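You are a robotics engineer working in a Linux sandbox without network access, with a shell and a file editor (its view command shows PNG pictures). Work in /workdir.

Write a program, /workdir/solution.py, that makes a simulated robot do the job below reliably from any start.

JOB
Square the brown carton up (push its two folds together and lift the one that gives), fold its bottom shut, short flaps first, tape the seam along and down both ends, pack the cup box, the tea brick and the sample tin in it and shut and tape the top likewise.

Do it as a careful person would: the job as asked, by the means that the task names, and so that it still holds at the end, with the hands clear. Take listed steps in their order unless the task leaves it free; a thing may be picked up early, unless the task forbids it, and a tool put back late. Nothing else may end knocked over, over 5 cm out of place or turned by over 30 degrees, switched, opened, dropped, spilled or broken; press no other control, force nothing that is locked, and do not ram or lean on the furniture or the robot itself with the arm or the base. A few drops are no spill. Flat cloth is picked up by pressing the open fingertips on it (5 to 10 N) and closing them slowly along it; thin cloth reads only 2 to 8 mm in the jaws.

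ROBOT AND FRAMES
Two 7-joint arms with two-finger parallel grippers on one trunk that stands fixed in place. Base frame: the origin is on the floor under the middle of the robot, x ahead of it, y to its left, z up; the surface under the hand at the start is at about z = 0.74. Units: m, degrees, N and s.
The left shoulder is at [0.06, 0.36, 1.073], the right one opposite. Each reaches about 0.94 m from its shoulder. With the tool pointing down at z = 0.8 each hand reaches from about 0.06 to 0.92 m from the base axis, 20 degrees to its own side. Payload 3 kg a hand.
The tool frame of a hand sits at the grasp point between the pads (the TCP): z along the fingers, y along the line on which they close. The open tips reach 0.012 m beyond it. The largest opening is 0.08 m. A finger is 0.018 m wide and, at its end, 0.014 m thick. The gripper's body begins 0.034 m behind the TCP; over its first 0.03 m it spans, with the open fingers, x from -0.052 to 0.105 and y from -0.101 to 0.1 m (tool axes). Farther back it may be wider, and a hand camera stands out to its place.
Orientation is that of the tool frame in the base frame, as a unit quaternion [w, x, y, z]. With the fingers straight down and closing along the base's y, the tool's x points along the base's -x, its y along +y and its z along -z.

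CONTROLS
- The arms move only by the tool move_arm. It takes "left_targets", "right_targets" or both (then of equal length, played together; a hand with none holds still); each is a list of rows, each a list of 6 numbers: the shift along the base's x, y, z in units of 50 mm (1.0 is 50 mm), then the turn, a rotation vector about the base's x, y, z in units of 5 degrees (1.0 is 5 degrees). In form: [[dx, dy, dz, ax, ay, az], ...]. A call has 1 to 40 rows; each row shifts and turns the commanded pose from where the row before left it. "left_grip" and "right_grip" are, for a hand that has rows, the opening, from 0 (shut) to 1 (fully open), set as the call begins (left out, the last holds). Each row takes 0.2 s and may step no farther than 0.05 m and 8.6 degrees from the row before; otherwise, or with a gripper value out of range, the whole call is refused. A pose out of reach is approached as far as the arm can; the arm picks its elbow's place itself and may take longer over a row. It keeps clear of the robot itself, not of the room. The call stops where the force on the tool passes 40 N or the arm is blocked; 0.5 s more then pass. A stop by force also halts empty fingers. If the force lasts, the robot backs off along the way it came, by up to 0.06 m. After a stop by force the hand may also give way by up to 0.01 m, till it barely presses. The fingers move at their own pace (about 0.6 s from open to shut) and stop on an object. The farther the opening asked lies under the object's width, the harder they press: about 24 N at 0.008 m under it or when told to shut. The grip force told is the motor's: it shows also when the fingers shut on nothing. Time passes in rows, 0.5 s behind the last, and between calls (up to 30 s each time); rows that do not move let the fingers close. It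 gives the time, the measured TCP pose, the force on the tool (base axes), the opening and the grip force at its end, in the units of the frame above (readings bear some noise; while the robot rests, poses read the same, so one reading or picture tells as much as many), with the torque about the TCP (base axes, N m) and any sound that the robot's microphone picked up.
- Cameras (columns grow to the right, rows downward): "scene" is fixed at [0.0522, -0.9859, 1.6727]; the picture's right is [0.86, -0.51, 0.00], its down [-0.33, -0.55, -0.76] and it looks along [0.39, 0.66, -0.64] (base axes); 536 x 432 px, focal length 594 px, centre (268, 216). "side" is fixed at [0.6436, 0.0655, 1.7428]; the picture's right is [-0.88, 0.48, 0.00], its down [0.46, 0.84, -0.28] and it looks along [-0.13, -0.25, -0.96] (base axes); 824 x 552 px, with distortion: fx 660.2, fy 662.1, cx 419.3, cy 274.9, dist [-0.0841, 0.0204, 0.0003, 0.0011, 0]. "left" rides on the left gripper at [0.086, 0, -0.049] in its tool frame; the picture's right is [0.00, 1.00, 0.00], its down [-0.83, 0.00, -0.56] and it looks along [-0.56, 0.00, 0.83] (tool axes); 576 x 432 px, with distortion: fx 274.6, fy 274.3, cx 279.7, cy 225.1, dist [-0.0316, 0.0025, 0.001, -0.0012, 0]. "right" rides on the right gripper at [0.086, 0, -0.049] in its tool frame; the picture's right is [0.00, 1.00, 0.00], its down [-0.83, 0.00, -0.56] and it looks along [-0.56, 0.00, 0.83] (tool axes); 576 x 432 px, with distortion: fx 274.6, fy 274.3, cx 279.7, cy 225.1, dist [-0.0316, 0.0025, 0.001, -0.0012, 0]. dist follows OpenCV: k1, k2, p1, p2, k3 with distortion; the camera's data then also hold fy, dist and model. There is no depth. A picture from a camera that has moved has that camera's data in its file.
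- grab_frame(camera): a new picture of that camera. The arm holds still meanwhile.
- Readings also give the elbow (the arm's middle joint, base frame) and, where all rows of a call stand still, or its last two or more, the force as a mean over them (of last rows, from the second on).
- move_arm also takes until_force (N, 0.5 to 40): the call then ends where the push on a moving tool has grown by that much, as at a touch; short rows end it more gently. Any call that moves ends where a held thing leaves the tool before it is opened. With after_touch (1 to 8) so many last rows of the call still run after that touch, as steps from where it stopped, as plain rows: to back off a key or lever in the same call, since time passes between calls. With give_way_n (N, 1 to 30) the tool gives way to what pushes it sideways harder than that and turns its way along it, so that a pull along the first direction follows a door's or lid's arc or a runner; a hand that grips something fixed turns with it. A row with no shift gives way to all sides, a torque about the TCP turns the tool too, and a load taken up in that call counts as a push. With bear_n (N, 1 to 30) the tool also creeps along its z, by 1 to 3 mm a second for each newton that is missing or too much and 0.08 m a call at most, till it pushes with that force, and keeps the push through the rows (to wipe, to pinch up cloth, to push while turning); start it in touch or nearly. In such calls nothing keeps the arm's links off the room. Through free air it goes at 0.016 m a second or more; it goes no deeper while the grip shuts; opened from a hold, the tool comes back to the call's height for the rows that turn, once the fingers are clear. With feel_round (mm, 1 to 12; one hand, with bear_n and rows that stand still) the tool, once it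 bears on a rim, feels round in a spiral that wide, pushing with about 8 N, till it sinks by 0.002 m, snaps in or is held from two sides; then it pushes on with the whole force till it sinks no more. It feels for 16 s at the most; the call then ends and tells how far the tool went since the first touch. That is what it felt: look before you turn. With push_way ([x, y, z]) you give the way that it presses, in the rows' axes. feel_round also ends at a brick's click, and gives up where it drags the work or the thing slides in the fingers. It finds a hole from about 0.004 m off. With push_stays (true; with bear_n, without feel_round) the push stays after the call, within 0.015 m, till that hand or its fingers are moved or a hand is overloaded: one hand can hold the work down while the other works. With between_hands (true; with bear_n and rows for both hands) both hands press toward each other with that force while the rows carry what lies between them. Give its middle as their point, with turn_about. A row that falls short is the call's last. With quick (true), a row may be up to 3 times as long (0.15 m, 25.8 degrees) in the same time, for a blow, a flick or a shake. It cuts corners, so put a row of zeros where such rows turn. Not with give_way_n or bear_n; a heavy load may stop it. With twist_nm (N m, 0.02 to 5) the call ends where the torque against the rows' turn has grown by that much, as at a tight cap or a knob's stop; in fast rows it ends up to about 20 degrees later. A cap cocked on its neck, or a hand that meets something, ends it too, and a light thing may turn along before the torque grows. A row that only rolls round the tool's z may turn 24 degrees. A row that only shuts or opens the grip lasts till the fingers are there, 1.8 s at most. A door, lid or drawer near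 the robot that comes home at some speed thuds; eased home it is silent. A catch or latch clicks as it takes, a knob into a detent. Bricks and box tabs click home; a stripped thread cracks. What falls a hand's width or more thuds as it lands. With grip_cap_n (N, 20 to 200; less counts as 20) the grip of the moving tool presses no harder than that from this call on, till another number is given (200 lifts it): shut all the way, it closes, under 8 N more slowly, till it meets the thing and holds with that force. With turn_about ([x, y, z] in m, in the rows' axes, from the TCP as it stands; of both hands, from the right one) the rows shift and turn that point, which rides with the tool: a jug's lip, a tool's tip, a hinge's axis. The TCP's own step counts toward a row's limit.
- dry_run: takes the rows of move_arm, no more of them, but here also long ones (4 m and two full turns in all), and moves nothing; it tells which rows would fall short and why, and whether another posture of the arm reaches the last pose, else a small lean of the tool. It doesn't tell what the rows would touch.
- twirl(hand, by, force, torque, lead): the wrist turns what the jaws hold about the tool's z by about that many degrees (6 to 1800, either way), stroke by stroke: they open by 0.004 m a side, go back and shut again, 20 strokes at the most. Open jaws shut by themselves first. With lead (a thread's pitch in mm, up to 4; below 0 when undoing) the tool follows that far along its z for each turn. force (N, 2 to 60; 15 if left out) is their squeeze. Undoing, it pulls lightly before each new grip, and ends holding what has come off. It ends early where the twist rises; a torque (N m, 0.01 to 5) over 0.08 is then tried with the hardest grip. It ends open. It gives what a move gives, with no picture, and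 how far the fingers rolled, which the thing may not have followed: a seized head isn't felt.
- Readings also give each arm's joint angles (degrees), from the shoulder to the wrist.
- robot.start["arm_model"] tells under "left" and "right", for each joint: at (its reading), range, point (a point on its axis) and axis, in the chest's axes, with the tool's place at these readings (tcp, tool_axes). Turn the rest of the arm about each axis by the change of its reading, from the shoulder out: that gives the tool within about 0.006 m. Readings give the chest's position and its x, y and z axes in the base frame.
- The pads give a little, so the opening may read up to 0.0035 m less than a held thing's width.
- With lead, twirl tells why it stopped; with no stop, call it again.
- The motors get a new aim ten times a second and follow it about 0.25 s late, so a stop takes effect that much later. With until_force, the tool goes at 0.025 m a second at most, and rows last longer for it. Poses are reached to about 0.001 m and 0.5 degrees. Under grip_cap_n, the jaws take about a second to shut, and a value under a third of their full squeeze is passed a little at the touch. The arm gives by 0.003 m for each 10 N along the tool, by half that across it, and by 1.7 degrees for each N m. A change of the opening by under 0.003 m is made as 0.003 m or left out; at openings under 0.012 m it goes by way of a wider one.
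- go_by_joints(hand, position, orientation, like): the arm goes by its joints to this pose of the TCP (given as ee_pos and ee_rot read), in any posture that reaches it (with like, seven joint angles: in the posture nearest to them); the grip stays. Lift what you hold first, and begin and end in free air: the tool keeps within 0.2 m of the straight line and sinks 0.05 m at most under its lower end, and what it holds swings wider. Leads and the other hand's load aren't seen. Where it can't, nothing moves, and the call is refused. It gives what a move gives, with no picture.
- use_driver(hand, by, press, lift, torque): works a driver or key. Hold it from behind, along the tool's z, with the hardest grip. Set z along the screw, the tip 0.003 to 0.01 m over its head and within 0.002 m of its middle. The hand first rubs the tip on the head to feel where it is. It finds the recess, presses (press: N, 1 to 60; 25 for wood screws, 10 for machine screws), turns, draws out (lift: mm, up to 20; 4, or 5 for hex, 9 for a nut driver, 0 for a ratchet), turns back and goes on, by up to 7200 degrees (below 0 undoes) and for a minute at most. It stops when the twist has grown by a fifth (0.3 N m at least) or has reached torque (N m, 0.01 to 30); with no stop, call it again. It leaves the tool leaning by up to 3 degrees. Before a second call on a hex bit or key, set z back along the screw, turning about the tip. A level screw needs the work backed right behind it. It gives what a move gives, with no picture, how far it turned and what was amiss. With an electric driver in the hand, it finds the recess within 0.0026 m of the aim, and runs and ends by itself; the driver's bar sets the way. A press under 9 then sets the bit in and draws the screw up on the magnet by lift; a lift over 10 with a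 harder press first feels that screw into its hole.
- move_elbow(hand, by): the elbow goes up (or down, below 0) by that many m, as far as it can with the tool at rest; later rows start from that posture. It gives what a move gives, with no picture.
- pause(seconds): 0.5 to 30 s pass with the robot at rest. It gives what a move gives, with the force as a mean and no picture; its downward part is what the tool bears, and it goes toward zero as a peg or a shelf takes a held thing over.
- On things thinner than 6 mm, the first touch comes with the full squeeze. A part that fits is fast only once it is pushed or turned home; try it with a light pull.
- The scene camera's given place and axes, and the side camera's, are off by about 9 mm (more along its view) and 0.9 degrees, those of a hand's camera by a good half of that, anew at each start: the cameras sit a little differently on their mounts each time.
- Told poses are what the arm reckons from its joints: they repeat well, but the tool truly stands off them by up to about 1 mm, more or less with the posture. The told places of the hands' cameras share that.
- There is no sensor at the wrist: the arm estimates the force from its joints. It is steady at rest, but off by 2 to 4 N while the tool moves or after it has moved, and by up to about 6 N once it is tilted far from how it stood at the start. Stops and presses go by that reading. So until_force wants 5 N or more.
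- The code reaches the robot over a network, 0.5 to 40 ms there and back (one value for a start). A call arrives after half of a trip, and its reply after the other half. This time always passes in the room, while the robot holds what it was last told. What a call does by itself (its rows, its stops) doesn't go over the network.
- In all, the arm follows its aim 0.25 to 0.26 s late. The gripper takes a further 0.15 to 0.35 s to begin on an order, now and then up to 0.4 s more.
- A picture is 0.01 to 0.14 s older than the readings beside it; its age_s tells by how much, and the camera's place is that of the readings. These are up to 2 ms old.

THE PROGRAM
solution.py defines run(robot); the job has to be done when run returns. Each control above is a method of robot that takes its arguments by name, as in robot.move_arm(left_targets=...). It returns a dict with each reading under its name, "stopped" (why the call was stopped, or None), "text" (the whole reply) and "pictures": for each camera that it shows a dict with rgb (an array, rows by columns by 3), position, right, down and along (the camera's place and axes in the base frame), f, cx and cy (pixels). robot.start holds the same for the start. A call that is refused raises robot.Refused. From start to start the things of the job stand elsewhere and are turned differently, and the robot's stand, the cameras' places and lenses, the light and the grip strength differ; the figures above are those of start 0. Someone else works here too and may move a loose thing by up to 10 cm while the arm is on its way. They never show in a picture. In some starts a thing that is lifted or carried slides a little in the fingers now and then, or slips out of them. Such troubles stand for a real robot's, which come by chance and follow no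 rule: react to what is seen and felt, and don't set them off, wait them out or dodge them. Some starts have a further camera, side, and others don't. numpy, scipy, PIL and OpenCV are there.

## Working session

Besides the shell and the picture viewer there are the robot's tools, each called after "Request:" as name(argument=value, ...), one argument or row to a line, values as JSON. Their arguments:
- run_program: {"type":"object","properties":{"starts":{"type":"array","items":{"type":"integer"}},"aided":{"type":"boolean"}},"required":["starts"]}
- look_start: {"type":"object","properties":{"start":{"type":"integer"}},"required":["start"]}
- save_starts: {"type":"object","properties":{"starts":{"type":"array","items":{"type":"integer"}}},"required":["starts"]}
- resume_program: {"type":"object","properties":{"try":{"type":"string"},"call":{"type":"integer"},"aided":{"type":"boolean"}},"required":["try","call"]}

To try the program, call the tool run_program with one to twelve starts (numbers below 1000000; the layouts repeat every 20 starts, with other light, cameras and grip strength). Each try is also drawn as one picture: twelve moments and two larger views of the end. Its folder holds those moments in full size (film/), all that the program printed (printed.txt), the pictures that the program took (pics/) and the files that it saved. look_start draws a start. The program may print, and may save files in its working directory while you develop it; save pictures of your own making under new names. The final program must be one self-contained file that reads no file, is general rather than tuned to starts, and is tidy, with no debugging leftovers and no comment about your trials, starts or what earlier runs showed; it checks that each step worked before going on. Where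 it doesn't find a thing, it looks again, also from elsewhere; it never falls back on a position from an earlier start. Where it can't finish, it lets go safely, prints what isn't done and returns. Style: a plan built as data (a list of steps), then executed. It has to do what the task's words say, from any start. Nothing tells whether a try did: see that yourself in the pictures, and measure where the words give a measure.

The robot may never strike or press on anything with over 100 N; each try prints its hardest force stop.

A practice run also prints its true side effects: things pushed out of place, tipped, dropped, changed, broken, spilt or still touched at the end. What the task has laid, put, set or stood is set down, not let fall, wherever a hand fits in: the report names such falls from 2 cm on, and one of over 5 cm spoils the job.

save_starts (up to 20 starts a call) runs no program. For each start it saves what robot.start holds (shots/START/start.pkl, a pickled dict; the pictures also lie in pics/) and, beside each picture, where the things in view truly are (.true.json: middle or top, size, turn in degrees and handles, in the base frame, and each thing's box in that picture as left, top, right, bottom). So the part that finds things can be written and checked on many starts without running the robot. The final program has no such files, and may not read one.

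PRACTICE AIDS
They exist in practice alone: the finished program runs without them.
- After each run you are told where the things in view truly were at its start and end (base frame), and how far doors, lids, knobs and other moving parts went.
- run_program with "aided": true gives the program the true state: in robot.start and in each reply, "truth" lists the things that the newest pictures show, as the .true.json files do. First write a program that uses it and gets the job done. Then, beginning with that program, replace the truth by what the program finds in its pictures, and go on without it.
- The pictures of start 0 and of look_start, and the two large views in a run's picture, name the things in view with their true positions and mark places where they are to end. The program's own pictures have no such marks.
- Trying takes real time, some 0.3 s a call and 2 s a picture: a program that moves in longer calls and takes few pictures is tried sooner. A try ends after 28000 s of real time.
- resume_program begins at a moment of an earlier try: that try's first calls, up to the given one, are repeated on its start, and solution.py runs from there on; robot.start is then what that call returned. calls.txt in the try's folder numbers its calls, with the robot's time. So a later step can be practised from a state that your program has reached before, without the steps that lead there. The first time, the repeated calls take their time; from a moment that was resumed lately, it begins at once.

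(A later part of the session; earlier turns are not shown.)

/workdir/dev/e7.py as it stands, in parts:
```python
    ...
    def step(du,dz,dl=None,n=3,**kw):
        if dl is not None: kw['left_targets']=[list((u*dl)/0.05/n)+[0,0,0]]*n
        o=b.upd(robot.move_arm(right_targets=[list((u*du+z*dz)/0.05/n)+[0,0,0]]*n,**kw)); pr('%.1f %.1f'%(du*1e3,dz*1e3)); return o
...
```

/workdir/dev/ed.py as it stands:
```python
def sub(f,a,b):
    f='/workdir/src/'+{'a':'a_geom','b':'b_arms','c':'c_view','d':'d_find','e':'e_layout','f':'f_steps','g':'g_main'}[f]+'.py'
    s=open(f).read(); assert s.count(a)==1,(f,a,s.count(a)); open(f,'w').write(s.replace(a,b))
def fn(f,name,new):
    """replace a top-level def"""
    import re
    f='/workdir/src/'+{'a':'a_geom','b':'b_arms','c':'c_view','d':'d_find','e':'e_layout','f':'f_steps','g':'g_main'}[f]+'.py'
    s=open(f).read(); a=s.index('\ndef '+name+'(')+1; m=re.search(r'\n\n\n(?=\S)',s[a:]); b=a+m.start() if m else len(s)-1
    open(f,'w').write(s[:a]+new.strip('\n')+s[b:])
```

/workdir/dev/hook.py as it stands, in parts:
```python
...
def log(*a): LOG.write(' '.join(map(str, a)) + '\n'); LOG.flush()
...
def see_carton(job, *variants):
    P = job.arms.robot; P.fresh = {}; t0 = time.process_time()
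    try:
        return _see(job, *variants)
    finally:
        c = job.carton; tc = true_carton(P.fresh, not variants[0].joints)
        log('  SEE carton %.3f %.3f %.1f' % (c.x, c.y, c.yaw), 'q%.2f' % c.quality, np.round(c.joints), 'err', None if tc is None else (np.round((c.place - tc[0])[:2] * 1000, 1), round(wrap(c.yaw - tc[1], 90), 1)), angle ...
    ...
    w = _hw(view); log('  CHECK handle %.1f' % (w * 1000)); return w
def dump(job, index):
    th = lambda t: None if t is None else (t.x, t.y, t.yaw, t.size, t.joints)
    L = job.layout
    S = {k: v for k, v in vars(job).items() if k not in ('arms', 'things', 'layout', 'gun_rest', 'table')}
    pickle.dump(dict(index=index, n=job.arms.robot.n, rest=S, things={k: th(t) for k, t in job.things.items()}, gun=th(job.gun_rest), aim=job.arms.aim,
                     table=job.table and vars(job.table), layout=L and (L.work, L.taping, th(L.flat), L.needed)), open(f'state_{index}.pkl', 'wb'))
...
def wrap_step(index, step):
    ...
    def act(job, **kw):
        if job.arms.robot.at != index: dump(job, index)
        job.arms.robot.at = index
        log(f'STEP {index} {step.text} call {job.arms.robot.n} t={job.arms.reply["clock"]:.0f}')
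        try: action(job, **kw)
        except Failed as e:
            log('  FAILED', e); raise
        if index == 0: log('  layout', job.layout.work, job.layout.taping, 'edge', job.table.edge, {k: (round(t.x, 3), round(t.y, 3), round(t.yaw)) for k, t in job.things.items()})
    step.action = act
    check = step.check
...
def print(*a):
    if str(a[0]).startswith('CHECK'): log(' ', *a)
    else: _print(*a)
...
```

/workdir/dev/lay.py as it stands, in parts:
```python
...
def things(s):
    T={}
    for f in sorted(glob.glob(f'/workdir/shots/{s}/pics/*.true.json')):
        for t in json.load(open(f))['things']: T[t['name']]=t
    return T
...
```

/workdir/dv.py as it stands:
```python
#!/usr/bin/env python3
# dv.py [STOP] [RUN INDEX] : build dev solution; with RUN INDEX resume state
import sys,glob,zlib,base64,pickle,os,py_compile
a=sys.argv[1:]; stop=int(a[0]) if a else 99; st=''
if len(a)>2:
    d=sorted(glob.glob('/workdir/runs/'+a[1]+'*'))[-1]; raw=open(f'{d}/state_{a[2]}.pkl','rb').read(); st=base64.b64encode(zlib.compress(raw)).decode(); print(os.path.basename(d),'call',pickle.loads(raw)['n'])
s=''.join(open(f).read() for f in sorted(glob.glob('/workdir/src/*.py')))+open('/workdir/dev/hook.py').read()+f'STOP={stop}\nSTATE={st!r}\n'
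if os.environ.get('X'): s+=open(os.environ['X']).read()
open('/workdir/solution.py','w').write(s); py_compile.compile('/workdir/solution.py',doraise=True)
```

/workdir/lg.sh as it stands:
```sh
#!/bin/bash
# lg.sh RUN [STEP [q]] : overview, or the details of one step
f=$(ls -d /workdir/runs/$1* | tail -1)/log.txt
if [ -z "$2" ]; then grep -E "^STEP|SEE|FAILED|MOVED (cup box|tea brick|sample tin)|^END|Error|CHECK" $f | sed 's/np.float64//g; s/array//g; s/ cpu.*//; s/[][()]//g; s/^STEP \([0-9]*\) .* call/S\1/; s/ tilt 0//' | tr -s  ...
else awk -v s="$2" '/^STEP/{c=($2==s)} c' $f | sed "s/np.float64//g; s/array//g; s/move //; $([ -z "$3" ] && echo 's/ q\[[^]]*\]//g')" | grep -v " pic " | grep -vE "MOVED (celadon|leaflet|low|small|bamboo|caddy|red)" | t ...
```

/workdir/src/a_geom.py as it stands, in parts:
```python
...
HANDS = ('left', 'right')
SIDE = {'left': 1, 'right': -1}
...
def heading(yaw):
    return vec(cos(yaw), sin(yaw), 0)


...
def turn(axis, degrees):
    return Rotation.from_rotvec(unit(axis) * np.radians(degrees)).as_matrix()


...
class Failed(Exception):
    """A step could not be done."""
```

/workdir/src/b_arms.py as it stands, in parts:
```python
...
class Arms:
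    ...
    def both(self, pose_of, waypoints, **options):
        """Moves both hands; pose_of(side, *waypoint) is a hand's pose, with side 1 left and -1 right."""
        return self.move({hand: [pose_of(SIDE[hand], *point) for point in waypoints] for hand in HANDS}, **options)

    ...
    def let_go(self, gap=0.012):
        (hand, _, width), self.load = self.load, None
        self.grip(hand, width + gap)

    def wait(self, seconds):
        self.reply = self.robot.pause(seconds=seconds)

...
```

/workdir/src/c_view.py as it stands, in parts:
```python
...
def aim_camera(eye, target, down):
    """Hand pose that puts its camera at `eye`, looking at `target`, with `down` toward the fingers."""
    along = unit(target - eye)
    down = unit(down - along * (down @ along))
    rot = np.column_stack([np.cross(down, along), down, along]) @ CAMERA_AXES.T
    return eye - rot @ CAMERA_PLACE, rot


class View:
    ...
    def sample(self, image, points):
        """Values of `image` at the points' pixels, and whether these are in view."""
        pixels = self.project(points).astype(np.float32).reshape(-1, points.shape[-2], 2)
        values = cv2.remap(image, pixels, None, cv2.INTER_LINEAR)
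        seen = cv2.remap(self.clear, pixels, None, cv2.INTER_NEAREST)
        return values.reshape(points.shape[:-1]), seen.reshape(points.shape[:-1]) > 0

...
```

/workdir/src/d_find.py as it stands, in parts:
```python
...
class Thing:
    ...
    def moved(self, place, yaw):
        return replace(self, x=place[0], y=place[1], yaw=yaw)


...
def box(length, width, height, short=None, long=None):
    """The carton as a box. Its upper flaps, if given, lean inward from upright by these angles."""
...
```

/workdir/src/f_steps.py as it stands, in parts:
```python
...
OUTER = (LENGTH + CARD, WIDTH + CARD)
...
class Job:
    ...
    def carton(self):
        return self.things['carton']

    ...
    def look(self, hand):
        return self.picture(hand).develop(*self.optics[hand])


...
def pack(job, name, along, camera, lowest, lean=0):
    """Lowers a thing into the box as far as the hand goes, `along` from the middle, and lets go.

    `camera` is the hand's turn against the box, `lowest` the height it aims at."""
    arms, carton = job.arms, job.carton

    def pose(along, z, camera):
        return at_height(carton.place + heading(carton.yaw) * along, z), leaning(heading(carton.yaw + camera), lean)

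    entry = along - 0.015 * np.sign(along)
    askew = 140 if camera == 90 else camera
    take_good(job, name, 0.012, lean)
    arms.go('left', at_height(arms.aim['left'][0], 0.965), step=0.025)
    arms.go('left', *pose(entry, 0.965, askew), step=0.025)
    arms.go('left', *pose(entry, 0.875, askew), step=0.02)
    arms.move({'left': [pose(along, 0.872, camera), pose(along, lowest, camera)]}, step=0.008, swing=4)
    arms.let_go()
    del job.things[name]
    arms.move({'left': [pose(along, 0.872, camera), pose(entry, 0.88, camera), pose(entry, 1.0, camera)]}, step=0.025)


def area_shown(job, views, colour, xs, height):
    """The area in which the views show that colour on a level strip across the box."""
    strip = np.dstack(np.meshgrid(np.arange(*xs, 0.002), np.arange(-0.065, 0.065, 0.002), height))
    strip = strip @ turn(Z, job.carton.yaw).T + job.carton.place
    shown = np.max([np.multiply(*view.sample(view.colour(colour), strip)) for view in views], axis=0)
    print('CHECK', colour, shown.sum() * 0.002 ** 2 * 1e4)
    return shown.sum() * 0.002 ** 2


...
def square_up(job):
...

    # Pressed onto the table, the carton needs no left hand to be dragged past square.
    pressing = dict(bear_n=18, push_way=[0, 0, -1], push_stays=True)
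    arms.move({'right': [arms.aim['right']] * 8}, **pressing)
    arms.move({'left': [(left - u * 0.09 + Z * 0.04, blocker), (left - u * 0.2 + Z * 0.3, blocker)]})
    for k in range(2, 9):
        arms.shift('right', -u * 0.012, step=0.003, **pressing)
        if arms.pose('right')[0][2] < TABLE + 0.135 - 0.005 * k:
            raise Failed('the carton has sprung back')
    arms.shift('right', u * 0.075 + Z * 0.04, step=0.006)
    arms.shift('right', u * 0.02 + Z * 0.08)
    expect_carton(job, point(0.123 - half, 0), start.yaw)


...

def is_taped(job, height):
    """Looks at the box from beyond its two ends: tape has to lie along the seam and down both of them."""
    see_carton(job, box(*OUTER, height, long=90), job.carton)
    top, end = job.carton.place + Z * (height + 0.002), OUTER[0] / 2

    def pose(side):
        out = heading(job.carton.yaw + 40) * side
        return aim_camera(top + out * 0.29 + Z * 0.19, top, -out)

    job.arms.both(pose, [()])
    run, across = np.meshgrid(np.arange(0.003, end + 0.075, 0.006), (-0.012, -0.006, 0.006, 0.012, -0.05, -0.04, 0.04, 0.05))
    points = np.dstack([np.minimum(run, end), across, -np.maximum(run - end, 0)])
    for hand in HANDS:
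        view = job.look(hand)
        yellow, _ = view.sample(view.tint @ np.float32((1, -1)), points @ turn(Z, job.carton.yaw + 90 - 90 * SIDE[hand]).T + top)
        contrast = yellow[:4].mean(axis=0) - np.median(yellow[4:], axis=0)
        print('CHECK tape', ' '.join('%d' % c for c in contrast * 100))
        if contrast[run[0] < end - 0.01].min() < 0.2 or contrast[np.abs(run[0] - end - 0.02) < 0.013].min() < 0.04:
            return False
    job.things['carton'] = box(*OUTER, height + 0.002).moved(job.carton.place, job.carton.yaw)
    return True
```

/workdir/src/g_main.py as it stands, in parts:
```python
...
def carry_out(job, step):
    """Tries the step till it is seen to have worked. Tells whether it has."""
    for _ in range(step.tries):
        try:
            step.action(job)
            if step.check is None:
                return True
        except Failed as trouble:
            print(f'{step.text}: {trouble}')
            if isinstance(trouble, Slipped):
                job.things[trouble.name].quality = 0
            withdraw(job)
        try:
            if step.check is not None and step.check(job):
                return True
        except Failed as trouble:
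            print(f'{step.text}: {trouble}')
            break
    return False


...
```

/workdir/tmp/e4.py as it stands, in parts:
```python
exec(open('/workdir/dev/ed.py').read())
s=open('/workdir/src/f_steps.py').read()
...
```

Request:
resume_program(
  try="069_start41",
  call=50,
  aided=false,
)

```text
start 41: the program ran to its end; ended at 75 s after 2 calls; force stops 1, the hardest at 40 N; side effects: carton back is still touched; carton left is still touched; picture: runs/072_start41/film.png
truly, at the start (base frame, m): brown carton middle [0.546, -0.034, 0.742], turned -115.0 degrees; cup box middle [0.459, 0.288, 0.762], turned 7.0 degrees; brown carton inside top [0.501, -0.013, 0.813], turned -115.0 degrees; tea brick middle [0.612, 0.247, 0.753], turned 105.0 degrees; sample tin middle [0.501, 0.175, 0.762], turned 63.0 degrees; small caddy middle [0.573, 0.415, 0.765], turned 90.0 degrees; celadon cup middle [0.495, 0.47, 0.755], turned 90.0 degrees; caddy stopper middle [0.573, 0.49, 0.751], turned 90.0 degrees; celadon strainer middle [0.655, 0.445, 0.752], turned 90.0 degrees; brown carton back wall middle [0.488, -0.161, 0.751], turned to 178.0 degrees (shut 90.0, open 0.0); brown carton back bottom flap middle [0.405, -0.123, 0.751], turned to 0.0 degrees (shut 90.0, open 0.0); clay lid rest middle [0.42, 0.425, 0.753], turned 90.0 degrees; brown carton front bottom flap middle [0.463, 0.004, 0.742], turned to 0.0 degrees (shut 90.0, open 0.0); brown carton left bottom flap middle [0.479, 0.03, 0.748], turned to 0.0 degrees (shut 90.0, open 0.0); brown carton left wall middle [0.559, -0.007, 0.748], turned to 2.0 degrees (shut 90.0, open 0.0); celadon cup middle [0.495, 0.55, 0.755], turned 90.0 degrees
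truly, at the end (base frame, m): brown carton middle [0.507, -0.023, 0.742], turned -92.0 degrees; cup box middle [0.459, 0.288, 0.762], turned 7.0 degrees; brown carton inside top [0.458, -0.021, 0.813], turned -92.0 degrees; tea brick middle [0.612, 0.247, 0.753], turned 105.0 degrees; sample tin middle [0.549, 0.325, 0.762], turned 48.0 degrees; brown carton left wall middle [0.51, 0.047, 0.807], turned to 63.8 degrees (shut 90.0, open 0.0); brown carton right wall middle [0.502, -0.156, 0.806], turned to 63.8 degrees (shut 90.0, open 0.0); brown carton back wall middle [0.505, -0.085, 0.871], turned to 116.2 degrees (shut 90.0, open 0.0); brown carton left bottom flap middle [0.423, 0.051, 0.807], turned to 0.0 degrees (shut 90.0, open 0.0); brown carton left top flap middle [0.598, 0.044, 0.807], turned to 0.0 degrees (shut 90.0, open 0.0); brown carton right bottom flap middle [0.414, -0.152, 0.806], turned to -0.0 degrees (shut 90.0, open 0.0); brown carton right top flap middle [0.589, -0.159, 0.806], turned to -0.0 degrees (shut 90.0, open 0.0); brown carton back bottom flap middle [0.414, -0.081, 0.871], turned to 0.0 degrees (shut 90.0, open 0.0); brown carton back top flap middle [0.596, -0.089, 0.871], turned to 0.0 degrees (shut 90.0, open 0.0); brown carton front bottom flap middle [0.416, -0.019, 0.742], turned to 0.1 degrees (shut 90.0, open 0.0); brown carton front top flap middle [0.599, -0.027, 0.742], turned to 0.1 degrees (shut 90.0, open 0.0)
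truly, parts that move: brown carton back wall turns from 90 (shut) to 0 (open) degrees: 178 at the start, 116.2 to 178 on the way, 116.2 at the end; brown carton back bottom flap turns from 90 (shut) to 0 (open) degrees: 0 at the start, 0 to 0 on the way, 0 at the end; brown carton front bottom flap turns from 90 (shut) to 0 (open) degrees: 0 at the start, 0 to 0.1 on the way, 0.1 at the end; brown carton left bottom flap turns from 90 (shut) to 0 (open) degrees: 0 at the start, 0 to 0 on the way, 0 at the end; brown carton left wall turns from 90 (shut) to 0 (open) degrees: 2 at the start, 2 to 63.8 on the way, 63.8 at the end; brown carton right wall turns from 90 (shut) to 0 (open) degrees: 2 at the start, 2 to 63.8 on the way, 63.8 at the end; brown carton left top flap turns from 90 (shut) to 0 (open) degrees: 0 at the start, 0 to 0 on the way, 0 at the end; brown carton right top flap turns from 90 (shut) to 0 (open) degrees: -0 at the start, -0 to -0 on the way, -0 at the end
```

```bash
cd /workdir && cat runs/072*/log.txt | cut -c1-260
```

```text
STEP 3 start stopped in row 8 (left hand): the force on the tool passed its limit at 40 N (the readings are from after the stop); the commanded pose is now the measured one [0.51  0.093 0.753] [ 0.499 -0.198  0.877]
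   .51 74s move l[0.51  0.092 0.754] F[-2 10  2] g48 q[ 17  32  11 132  -2  14 -64] r[ 0.499 -0.196  0.877] F[  2 -10   4] g48 q[ 28  18   3 127 -37  66 -32]    
   .52 75s move l[0.512 0.094 0.755] F[-3 17  6] g48 q[ 15  32  13 132  -1  14 -65] r[ 0.5   -0.186  0.884] F[  4 -16   4] g48 q[ 29  18   4 125 -36  68 -32]    
END
```

```bash
cd /workdir; for s in 53 54 56 57 58 59 44; do for k in 14 15 16; do ./lg.sh 069_start$s $k | grep -E "^ \.[0-9]+ [0-9]+s l\[" | grep -v " r\[" | awk 'NR==4||NR==9||NR==10' | sed 's/^ \.[0-9]* [0-9]*s//' | tr '\n' ' '; echo; done; echo; done; grep -c slipped runs/069*/log.txt
```

```text
 l[0.315 0.085 0.828] F[0 1 1] g80   l[0.305 0.084 0.965] F[-1 -1 0] g52   l[ 0.521 -0.173 0.965] F[ 1 0 -1] g52  
 l[0.615 0.12 0.766] F[0 0 0] g70   l[ 0.503 -0.172 0.875] F[1 0 0] g52   l[ 0.503 -0.173 0.823] F[-2 -1 0] g52 ltf=-2 rtf=-2  
 l[0.394 0.172 0.785] F[1 0 1] g72   l[ 0.458 -0.171 0.876] F[-1 1 -1] g54   l[ 0.444 -0.172 0.83 ] F[ 0 1 12] g54 btf=-74 ftf=-76  

 l[0.427 0.244 0.784] F[ 1 1 -1] g72   l[ 0.517 -0.055 0.875] F[ 0 1 -1] g52   l[ 0.533 -0.057 0.824] F[ 0 0 13] g52 btf=-79 ftf=-82  
 l[0.546 0.267 0.766] F[0 1 1] g70   l[ 0.498 -0.055 0.875] F[ 2 2 -2] g52   l[ 0.499 -0.054 0.823] F[ 3 0 -1] g52 rtf=-3  
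 l[0.642 0.279 0.785] F[1 2 2] g72   l[ 0.451 -0.051 0.876] F[ 2 0 -1] g54   l[ 0.438 -0.053 0.83 ] F[-1 1 13] g54 btf=-75 ftf=-75  

 l[0.351 0.145 0.784] F[-1 1 0] g72   l[ 0.509 -0.127 0.875] F[0 0 0] g52   l[ 0.526 -0.128 0.824] F[-2 0 15] g52 btf=-78 ftf=-80  
 l[0.612 0.148 0.766] F[-1 0 0] g69   l[ 0.491 -0.124 0.876] F[-1 0 1] g52   l[ 0.491 -0.124 0.823] F[0 0 0] g52 rtf=-3  
 l[0.531 0.202 0.784] F[ 0 -1 1] g73   l[ 0.444 -0.122 0.876] F[-1 0 0] g54   l[ 0.431 -0.124 0.83 ] F[-1 1 11] g54 btf=-75 ftf=-73  

 l[0.402 0.181 0.783] F[0 2 0] g72   l[ 0.517 -0.098 0.875] F[ 1 1 -2] g53   l[ 0.532 -0.099 0.824] F[-2 1 14] g53 btf=-80 ftf=-82  
 l[0.659 0.179 0.765] F[2 0 0] g70   l[ 0.498 -0.098 0.875] F[ 1 0 -1] g52   l[ 0.498 -0.098 0.822] F[ 0 2 -2] g52 rtf=-3  
 l[0.496 0.158 0.889] F[2 0 0] g80   l[0.495 0.158 0.844] F[ 0 0 -1] g54   l[0.496 0.159 0.965] F[ 1 0 -1] g54  

 l[0.354 0.17 0.784] F[-2 1 0] g72   l[ 0.455 -0.126 0.875] F[ 1 -1 0] g53   l[ 0.471 -0.128 0.824] F[-1 0 15] g53 btf=-81 ftf=-82  
 l[0.506 0.166 0.767] F[0 1 1] g70   l[ 0.435 -0.126 0.875] F[ 0 -3 0] g52   l[ 0.435 -0.126 0.823] F[ 2 -1 0] g52 rtf=-2  
 l[0.621 0.14 0.784] F[1 1 0] g73   l[ 0.39 -0.124 0.875] F[ 0 -1 -1] g54   l[ 0.376 -0.126 0.829] F[-2 -1 14] g54 btf=-74 ftf=-79  

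 l[0.391 0.22 0.784] F[ 0 -2 0] g72   l[ 0.509 -0.056 0.875] F[ 0 -1 1] g53   l[ 0.525 -0.057 0.824] F[-4 0 14] g53 btf=-78 ftf=-81  
 l[0.361 0.309 0.766] F[-1 0 0] g70   l[ 0.491 -0.055 0.875] F[ 0 0 -1] g52   l[ 0.491 -0.055 0.822] F[-1 0 -1] g52 rtf=-3  
 l[0.482 0.268 0.785] F[1 0 1] g73   l[ 0.446 -0.052 0.876] F[ 1 -2 0] g54   l[ 0.432 -0.054 0.829] F[-2 -1 14] g54 btf=-74 ftf=-78  

 l[0.658 0.21 0.784] F[1 0 2] g72   l[ 0.519 -0.059 0.875] F[1 0 0] g52   l[ 0.536 -0.061 0.824] F[-1 0 14] g52 btf=-79 ftf=-81  
 l[0.407 0.213 0.766] F[0 0 0] g70   l[ 0.501 -0.058 0.876] F[2 2 0] g52   l[ 0.501 -0.059 0.824] F[ 1 -1 0] g52 rtf=-3  
 l[0.721 0.12 0.786] F[1 0 2] g73   l[ 0.455 -0.058 0.876] F[1 0 0] g54   l[ 0.441 -0.059 0.83 ] F[-1 0 12] g54 btf=-74 ftf=-74  

runs/069_start41/log.txt:0
runs/069_start44/log.txt:0
runs/069_start53/log.txt:0
runs/069_start54/log.txt:0
runs/069_start56/log.txt:0
runs/069_start57/log.txt:0
runs/069_start58/log.txt:0
runs/069_start59/log.txt:0
```

```bash
cd /workdir && cat > tmp/e.py <<'EOF'
exec(open('/workdir/dev/ed.py').read())
sub('f', '''            raise Failed('the carton has sprung back')
''', '''            raise Failed('the carton has sprung back')
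    arms.wait(10)
''')
sub('f', '''step=0.008, swing=4)
    arms.let_go()
''', '''step=0.008, swing=4)
    if arms.pose('left')[0][2] > lowest + 0.013:
        raise Failed('the hand does not get deep enough into the box')
    arms.let_go()
''')
sub('f', '''    print('CHECK', colour, shown.sum() * 0.002 ** 2 * 1e4)
''', '')
fn('f', 'is_taped', '''def tape_contrast(view, top, yaw, runs):
    """How much yellower the box is on its middle line than beside it, so far from its top's middle and on down its end."""
    run, across = np.meshgrid(runs, (-0.012, -0.006, 0.006, 0.012, -0.05, -0.04, 0.04, 0.05))
    points = np.dstack([np.minimum(run, OUTER[0] / 2), across, -np.maximum(run - OUTER[0] / 2, 0)])
    yellow, _ = view.sample(view.tint @ np.float32((1, -1)), points @ turn(Z, yaw).T + top)
    return yellow[:4].mean(axis=0) - np.median(yellow[4:], axis=0)


def is_taped(job, height):
    """Looks at the box from beyond its two ends: tape has to lie along the seam and down both of them."""
    see_carton(job, box(*OUTER, height, long=90), job.carton)
    top, end = job.carton.place + Z * (height + 0.002), OUTER[0] / 2

    def pose(side):
        out = heading(job.carton.yaw + 40) * side
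        return aim_camera(top + out * 0.29 + Z * 0.19, top, -out)

    job.arms.both(pose, [()])
    runs = np.arange(0.003, end + 0.075, 0.006)
    for hand in HANDS:
        contrast = tape_contrast(job.look(hand), top, job.carton.yaw + 90 - 90 * SIDE[hand], runs)
        if contrast[runs < end - 0.01].min() < 0.2 or contrast[np.abs(runs - end - 0.02) < 0.013].min() < 0.04:
            return False
    job.things['carton'] = box(*OUTER, height + 0.002).moved(job.carton.place, job.carton.yaw)
    return True
''')
s = open('/workdir/dev/hook.py').read()
s = s.replace('def dump(job, index):', '''_tc = tape_contrast
def tape_contrast(*a):
    c = _tc(*a); log('  CHECK tape top %d tail' % (100 * c[:16].min()), ' '.join('%d' % v for v in c[18:] * 100)); return c
_as = area_shown
def area_shown(job, views, colour, *a):
    c = _as(job, views, colour, *a); log('  CHECK', colour, '%.1f' % (c * 1e4)); return c
def dump(job, index):''')
open('/workdir/dev/hook.py', 'w').write(s)
EOF
python3 tmp/e.py; ./dv.py 6 069_start41 3
```

```text
069_start41 call 37
```

Request:
resume_program(
  try="069_start41",
  call=37,
  aided=true,
)

```text
start 41: the program ran to its end; ended at 162 s after 56 calls; force stops 0; side effects: none; picture: runs/073_start41/film.png
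truly, at the start (base frame, m): brown carton middle [0.546, -0.034, 0.742], turned -115.0 degrees; cup box middle [0.459, 0.288, 0.762], turned 7.0 degrees; brown carton inside top [0.501, -0.013, 0.813], turned -115.0 degrees; tea brick middle [0.612, 0.247, 0.753], turned 105.0 degrees; sample tin middle [0.501, 0.175, 0.762], turned 63.0 degrees; small caddy middle [0.573, 0.415, 0.765], turned 90.0 degrees; celadon cup middle [0.495, 0.47, 0.755], turned 90.0 degrees; caddy stopper middle [0.573, 0.49, 0.751], turned 90.0 degrees; celadon strainer middle [0.655, 0.445, 0.752], turned 90.0 degrees; brown carton back wall middle [0.488, -0.161, 0.751], turned to 178.0 degrees (shut 90.0, open 0.0); brown carton back bottom flap middle [0.405, -0.123, 0.751], turned to 0.0 degrees (shut 90.0, open 0.0); clay lid rest middle [0.42, 0.425, 0.753], turned 90.0 degrees; brown carton front bottom flap middle [0.463, 0.004, 0.742], turned to 0.0 degrees (shut 90.0, open 0.0); brown carton left bottom flap middle [0.479, 0.03, 0.748], turned to 0.0 degrees (shut 90.0, open 0.0); brown carton left wall middle [0.559, -0.007, 0.748], turned to 2.0 degrees (shut 90.0, open 0.0); celadon cup middle [0.495, 0.55, 0.755], turned 90.0 degrees
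truly, at the end (base frame, m): brown carton middle [0.434, -0.052, 0.866], turned -90.0 degrees; cup box middle [0.459, 0.288, 0.762], turned 7.0 degrees; brown carton inside top [0.506, -0.051, 0.916], turned -90.0 degrees; tea brick middle [0.612, 0.247, 0.753], turned 105.0 degrees; sample tin middle [0.549, 0.325, 0.762], turned 48.0 degrees; brown carton right bottom flap middle [0.507, -0.117, 0.918], turned to 90.5 degrees (shut 90.0, open 0.0); brown carton left bottom flap middle [0.506, 0.015, 0.918], turned to 90.5 degrees (shut 90.0, open 0.0); brown carton back bottom flap middle [0.579, -0.051, 0.958], turned to -1.1 degrees (shut 90.0, open 0.0); brown carton front bottom flap middle [0.434, -0.052, 0.958], turned to 0.2 degrees (shut 90.0, open 0.0); brown carton right wall middle [0.507, -0.153, 0.866], turned to 89.7 degrees (shut 90.0, open 0.0); brown carton left wall middle [0.506, 0.051, 0.866], turned to 89.7 degrees (shut 90.0, open 0.0); brown carton back wall middle [0.578, -0.051, 0.866], turned to 90.3 degrees (shut 90.0, open 0.0); brown carton right top flap middle [0.507, -0.153, 0.779], turned to -0.0 degrees (shut 90.0, open 0.0); brown carton left top flap middle [0.506, 0.051, 0.779], turned to -0.0 degrees (shut 90.0, open 0.0); red tape gun middle [0.553, -0.388, 0.769], turned -12.0 degrees; brown carton back top flap middle [0.578, -0.051, 0.775], turned to 0.5 degrees (shut 90.0, open 0.0)
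truly, parts that move: brown carton back wall turns from 90 (shut) to 0 (open) degrees: 178 at the start, 45 to 178 on the way, 90.3 at the end; brown carton back bottom flap turns from 90 (shut) to 0 (open) degrees: 0 at the start, -1.1 to 0 on the way, -1.1 at the end; brown carton front bottom flap turns from 90 (shut) to 0 (open) degrees: 0 at the start, 0 to 0.3 on the way, 0.2 at the end; brown carton left bottom flap turns from 90 (shut) to 0 (open) degrees: 0 at the start, 0 to 149.7 on the way, 90.5 at the end; brown carton left wall turns from 90 (shut) to 0 (open) degrees: 2 at the start, 2 to 135 on the way, 89.7 at the end; brown carton right wall turns from 90 (shut) to 0 (open) degrees: 2 at the start, 2 to 135 on the way, 89.7 at the end; brown carton left top flap turns from 90 (shut) to 0 (open) degrees: 0 at the start, 0 to 0 on the way, -0 at the end; brown carton right top flap turns from 90 (shut) to 0 (open) degrees: -0 at the start, -0 to -0 on the way, -0 at the end
All steps are done.
```

```bash
cd /workdir && ./lg.sh 073; ./lg.sh 073 3 | tail -12
```

```text
S3 37 t=51 | SEE carton 0.503 -0.042 -92.2 q0.85 92. err 1.9, 73.1, -0.2 rw=92
S4 74 t=117 | SEE carton 0.503 -0.051 -89.6 q0.87 4. 1. -2. -3. 2. err 0.6, -0.1, 0.2 rw=86
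S5 85 t=136 | SEE carton 0.507 -0.052 -89.6 q0.88 1. -1. -1. err 0.1, -1. , 0.1 lbf=90 rbf=90 rw=89 |END call 93 None lbf=90 rbf=90 rw=89
 .63 92s r[ 0.503 -0.067 0.888] F[ 4 6 10] g48 rw=113 
 .64 93s r[ 0.504 -0.055 0.882] F[ 4 6 11] g48 rw=118 
 .65 95s r[ 0.504 -0.045 0.873] F[3 4 6] g48 rw=125 
 .66 96s r[ 0.504 -0.034 0.86 ] F[3 3 2] g48 rw=134 
 .67 97s r[ 0.506 -0.024 0.859] F[ 2 -7 18] g48 
 .68 108s paus l[0.518 0.286 1.053] F[0 0 0] g48 r[ 0.506 -0.023 0.859] F[ 3 -6 17] g48 
 .69 112s r[ 0.501 -0.099 0.891] F[ 3 2 -2] g48 rw=109 
 .70 113s r[ 0.5 -0.118 0.971] F[ 2 3 -1] g48 rw=92 
 .71 114s l[0.531 0.141 1.173] F[-1 0 -1] g80 r[ 0.527 -0.244 1.167] F[ 3 2 -1] g80 
 .72 117s go_b l[0.53 0.141 1.173] F[ 0 -1 -1] g80 
 locate card 0.5034 -0.0419 -92.2 q0.85 [92.]
 SEE carton 0.503 -0.042 -92.2 q0.85 [92.] err (([ 1.9, 73.1]), (-0.2)) rw=92 cpu 1.1
```

```bash
cd /workdir && cat > tmp/e.py <<'EOF'
exec(open('/workdir/dev/ed.py').read())
sub('g', '''    for _ in range(step.tries):
        try:''', '''    troubles = Failed, ValueError, job.arms.robot.Refused       # a ValueError comes from a picture that shows too little
    for _ in range(step.tries):
        try:''')
s = open('/workdir/src/g_main.py').read().replace('except Failed as trouble', 'except troubles as trouble')
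open('/workdir/src/g_main.py', 'w').write(s)
s = open('/workdir/dev/hook.py').read().replace('''        except Failed as e:
            log('  FAILED', e); raise''', '''        except Failed as e:
            log('  FAILED', e); raise
        except Exception:
            log('  FAILED Error', traceback.format_exc()); raise''')
open('/workdir/dev/hook.py', 'w').write(s)
EOF
python3 tmp/e.py; ./dv.py
```

```text
(no output)
```

Request:
run_program(
  starts=[60,61,62,63,64,65,66,67,68,69,70,71],
  aided=true,
)

```text
start 60: the program ran to its end; ended at 898 s after 459 calls; force stops 0; side effects: cup box was let fall 4 cm into its place; sample tin was let fall 4 cm into its place; picture: runs/074_start60/film.png
truly, at the start (base frame, m): brown carton middle [0.513, -0.225, 0.742], turned -171.0 degrees; cup box middle [0.471, 0.122, 0.762], turned -135.0 degrees; brown carton inside top [0.504, -0.177, 0.813], turned -171.0 degrees; tea brick middle [0.636, 0.083, 0.753], turned 57.0 degrees; sample tin middle [0.515, -0.01, 0.762], turned -36.0 degrees; brown carton left top flap middle [0.557, -0.307, 0.748], turned to 0.0 degrees (shut 90.0, open 0.0); brown carton front top flap middle [0.528, -0.316, 0.742], turned to 0.0 degrees (shut 90.0, open 0.0); small caddy middle [0.473, 0.265, 0.765], turned 90.0 degrees; brown carton left wall middle [0.542, -0.221, 0.748], turned to 2.0 degrees (shut 90.0, open 0.0); leaflet middle [0.804, -0.325, 0.873], turned -90.0 degrees; brown carton back top flap middle [0.39, -0.338, 0.751], turned to 0.0 degrees (shut 90.0, open 0.0); brown carton left bottom flap middle [0.528, -0.134, 0.748], turned to 0.0 degrees (shut 90.0, open 0.0); brown carton front bottom flap middle [0.498, -0.135,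 0.742], turned to 0.0 degrees (shut 90.0, open 0.0); brown carton back wall middle [0.375, -0.248, 0.751], turned to 178.0 degrees (shut 90.0, open 0.0); celadon strainer middle [0.555, 0.295, 0.752], turned 90.0 degrees; red tape gun middle [0.454, -0.548, 0.769], turned 5.0 degrees
truly, at the end (base frame, m): brown carton middle [0.525, -0.096, 0.797], turned -153.0 degrees; cup box middle [0.519, -0.021, 0.769], turned 27.0 degrees; brown carton inside top [0.492, -0.032, 0.748], turned -153.0 degrees; tea brick middle [0.484, -0.037, 0.801], turned -63.0 degrees; sample tin middle [0.438, -0.061, 0.769], turned -73.0 degrees; brown carton left top flap middle [0.549, -0.004, 0.849], turned to 90.0 degrees (shut 90.0, open 0.0); brown carton right top flap middle [0.43, -0.062, 0.849], turned to 90.0 degrees (shut 90.0, open 0.0); brown carton back top flap middle [0.471, -0.002, 0.853], turned to 90.3 degrees (shut 90.0, open 0.0); brown carton front top flap middle [0.509, -0.064, 0.853], turned to 90.3 degrees (shut 90.0, open 0.0); brown carton left wall middle [0.581, 0.013, 0.797], turned to 87.6 degrees (shut 90.0, open 0.0); brown carton right wall middle [0.399, -0.079, 0.797], turned to 87.6 degrees (shut 90.0, open 0.0); brown carton back wall middle [0.455, 0.03, 0.797], turned to 92.4 degrees (shut 90.0, open 0.0); small caddy middle [0.473, 0.265, 0.765], turned 90.0 degrees; celadon strainer middle [0.555, 0.295, 0.752], turned 90.0 degrees; brown carton left bottom flap middle [0.549, -0.004, 0.745], turned to 89.7 degrees (shut 90.0, open 0.0); leaflet middle [0.804, 0.23, 0.873], turned -90.0 degrees
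truly, parts that move: brown carton left top flap turns from 90 (shut) to 0 (open) degrees: 0 at the start, -1.4 to 144 on the way, 90 at the end; brown carton front top flap turns from 90 (shut) to 0 (open) degrees: 0 at the start, -97.5 to 90.3 on the way, 90.3 at the end; brown carton left wall turns from 90 (shut) to 0 (open) degrees: 2 at the start, 2 to 135 on the way, 87.6 at the end; brown carton back top flap turns from 90 (shut) to 0 (open) degrees: 0 at the start, -98.3 to 90.3 on the way, 90.3 at the end; brown carton left bottom flap turns from 90 (shut) to 0 (open) degrees: 0 at the start, 0 to 149.5 on the way, 89.7 at the end; brown carton front bottom flap turns from 90 (shut) to 0 (open) degrees: 0 at the start, -0.2 to 90.3 on the way, 90 at the end; brown carton back wall turns from 90 (shut) to 0 (open) degrees: 178 at the start, 45 to 178 on the way, 92.4 at the end; brown carton back bottom flap turns from 90 (shut) to 0 (open) degrees: 0 at the start, 0 to 90.4 on the way, 90 at the end
pack the cup box: the cup box is not where it was seen
pack the cup box: the cup box is not where it was seen
pack the cup box: the cup box is not where it was seen
pack the sample tin: the sample tin slipped out of the fingers
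tape the top: the tape gun slipped out of the fingers
All steps are done.

start 61: the program ran to its end; ended at 669 s after 320 calls; force stops 1, the hardest at 40 N; side effects: cup box was let fall 4 cm into its place; sample tin was let fall 4 cm into its place; picture: runs/074_start61/film.png
truly, at the start (base frame, m): brown carton middle [0.546, -0.034, 0.742], turned -115.0 degrees; cup box middle [0.459, 0.288, 0.762], turned 7.0 degrees; brown carton inside top [0.501, -0.013, 0.813], turned -115.0 degrees; tea brick middle [0.612, 0.247, 0.753], turned 105.0 degrees; sample tin middle [0.501, 0.175, 0.762], turned 63.0 degrees; small caddy middle [0.573, 0.415, 0.765], turned 90.0 degrees; celadon strainer middle [0.655, 0.445, 0.752], turned 90.0 degrees; caddy stopper middle [0.573, 0.49, 0.751], turned 90.0 degrees; celadon cup middle [0.495, 0.47, 0.755], turned 90.0 degrees; brown carton back wall middle [0.488, -0.161, 0.751], turned to 178.0 degrees (shut 90.0, open 0.0); brown carton right wall middle [0.475, -0.189, 0.744], turned to 2.0 degrees (shut 90.0, open 0.0); brown carton back top flap middle [0.571, -0.2, 0.751], turned to 0.0 degrees (shut 90.0, open 0.0); celadon pitcher middle [0.655, 0.54, 0.766], turned -90.0 degrees; brown carton back bottom flap middle [0.405, -0.123, 0.751], turned to 0.0 degrees (shut 90.0, open 0.0); clay lid rest middle [0.42, 0.425, 0.753], turned 90.0 degrees; bamboo scoop middle [0.723, 0.49, 0.747], turned -90.0 degrees
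truly, at the end (base frame, m): brown carton middle [0.522, -0.096, 0.797], turned -154.0 degrees; cup box middle [0.531, -0.015, 0.769], turned -156.0 degrees; brown carton inside top [0.49, -0.032, 0.748], turned -154.0 degrees; tea brick middle [0.469, -0.04, 0.772], turned 115.0 degrees; sample tin middle [0.424, -0.066, 0.769], turned 47.0 degrees; brown carton left top flap middle [0.547, -0.004, 0.849], turned to 90.0 degrees (shut 90.0, open 0.0); brown carton right top flap middle [0.428, -0.062, 0.849], turned to 90.0 degrees (shut 90.0, open 0.0); brown carton back top flap middle [0.469, -0.002, 0.853], turned to 90.3 degrees (shut 90.0, open 0.0); brown carton front top flap middle [0.506, -0.064, 0.853], turned to 90.3 degrees (shut 90.0, open 0.0); brown carton left wall middle [0.579, 0.013, 0.797], turned to 88.0 degrees (shut 90.0, open 0.0); brown carton right wall middle [0.396, -0.078, 0.797], turned to 88.0 degrees (shut 90.0, open 0.0); brown carton back wall middle [0.454, 0.03, 0.797], turned to 92.0 degrees (shut 90.0, open 0.0); brown carton left bottom flap middle [0.547, -0.004, 0.745], turned to 89.7 degrees (shut 90.0, open 0.0); brown carton back bottom flap middle [0.469, -0.002, 0.742], turned to 90.0 degrees (shut 90.0, open 0.0); brown carton front bottom flap middle [0.506, -0.064, 0.742], turned to 90.0 degrees (shut 90.0, open 0.0); red tape gun middle [0.558, -0.388, 0.769], turned -10.0 degrees
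truly, parts that move: brown carton back wall turns from 90 (shut) to 0 (open) degrees: 178 at the start, 45 to 178 on the way, 92 at the end; brown carton right wall turns from 90 (shut) to 0 (open) degrees: 2 at the start, 2 to 135 on the way, 88 at the end; brown carton back top flap turns from 90 (shut) to 0 (open) degrees: 0 at the start, -97.6 to 90.3 on the way, 90.3 at the end; brown carton back bottom flap turns from 90 (shut) to 0 (open) degrees: 0 at the start, -1.4 to 90.3 on the way, 90 at the end; brown carton right bottom flap turns from 90 (shut) to 0 (open) degrees: -0 at the start, -0 to 149.4 on the way, 89.7 at the end; brown carton right top flap turns from 90 (shut) to 0 (open) degrees: -0 at the start, -3.3 to 142.2 on the way, 90 at the end; brown carton left bottom flap turns from 90 (shut) to 0 (open) degrees: 0 at the start, 0 to 150.1 on the way, 89.7 at the end; brown carton front bottom flap turns from 90 (shut) to 0 (open) degrees: 0 at the start, -0.1 to 90.3 on the way, 90 at the end
All steps are done.

start 62: the program ran to its end; ended at 780 s after 390 calls; force stops 0; side effects: cup box was let fall 4 cm into its place; sample tin was let fall 4 cm into its place; picture: runs/074_start62/film.png
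truly, at the start (base frame, m): brown carton middle [0.546, -0.23, 0.742], turned -164.0 degrees; cup box middle [0.606, -0.028, 0.762], turned -166.0 degrees; brown carton inside top [0.533, -0.182, 0.813], turned -164.0 degrees; tea brick middle [0.457, -0.019, 0.753], turned -98.0 degrees; sample tin middle [0.467, 0.099, 0.762], turned 72.0 degrees; brown carton front top flap middle [0.571, -0.317, 0.742], turned to 0.0 degrees (shut 90.0, open 0.0); brown carton left top flap middle [0.599, -0.306, 0.748], turned to 0.0 degrees (shut 90.0, open 0.0); brown carton back top flap middle [0.436, -0.355, 0.751], turned to 0.0 degrees (shut 90.0, open 0.0); brown carton left wall middle [0.575, -0.221, 0.748], turned to 2.0 degrees (shut 90.0, open 0.0); brown carton back wall middle [0.411, -0.267, 0.751], turned to 178.0 degrees (shut 90.0, open 0.0); red tape gun middle [0.56, -0.545, 0.769], turned 11.0 degrees; brown carton left bottom flap middle [0.551, -0.137, 0.748], turned to 0.0 degrees (shut 90.0, open 0.0); small caddy middle [0.523, 0.265, 0.765], turned 90.0 degrees; brown carton front bottom flap middle [0.521, -0.142, 0.742], turned to 0.0 degrees (shut 90.0, open 0.0); brown carton back bottom flap middle [0.387, -0.179, 0.751], turned to 0.0 degrees (shut 90.0, open 0.0); celadon strainer middle [0.605, 0.295, 0.752], turned 90.0 degrees
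truly, at the end (base frame, m): brown carton middle [0.523, -0.095, 0.797], turned -153.0 degrees; cup box middle [0.53, -0.014, 0.769], turned -155.0 degrees; brown carton inside top [0.49, -0.031, 0.748], turned -153.0 degrees; tea brick middle [0.469, -0.041, 0.772], turned -65.0 degrees; sample tin middle [0.428, -0.067, 0.769], turned -3.0 degrees; brown carton right top flap middle [0.428, -0.061, 0.849], turned to 90.0 degrees (shut 90.0, open 0.0); brown carton left top flap middle [0.548, -0.004, 0.849], turned to 90.0 degrees (shut 90.0, open 0.0); brown carton front top flap middle [0.507, -0.063, 0.853], turned to 90.3 degrees (shut 90.0, open 0.0); brown carton back top flap middle [0.469, -0.001, 0.853], turned to 90.3 degrees (shut 90.0, open 0.0); brown carton right wall middle [0.397, -0.078, 0.797], turned to 87.7 degrees (shut 90.0, open 0.0); brown carton left wall middle [0.579, 0.014, 0.797], turned to 87.7 degrees (shut 90.0, open 0.0); brown carton back wall middle [0.453, 0.031, 0.797], turned to 92.3 degrees (shut 90.0, open 0.0); small caddy middle [0.523, 0.265, 0.765], turned 90.0 degrees; celadon strainer middle [0.605, 0.295, 0.752], turned 90.0 degrees; brown carton left bottom flap middle [0.548, -0.004, 0.745], turned to 89.7 degrees (shut 90.0, open 0.0); brown carton front bottom flap middle [0.507, -0.063, 0.742], turned to 90.0 degrees (shut 90.0, open 0.0)
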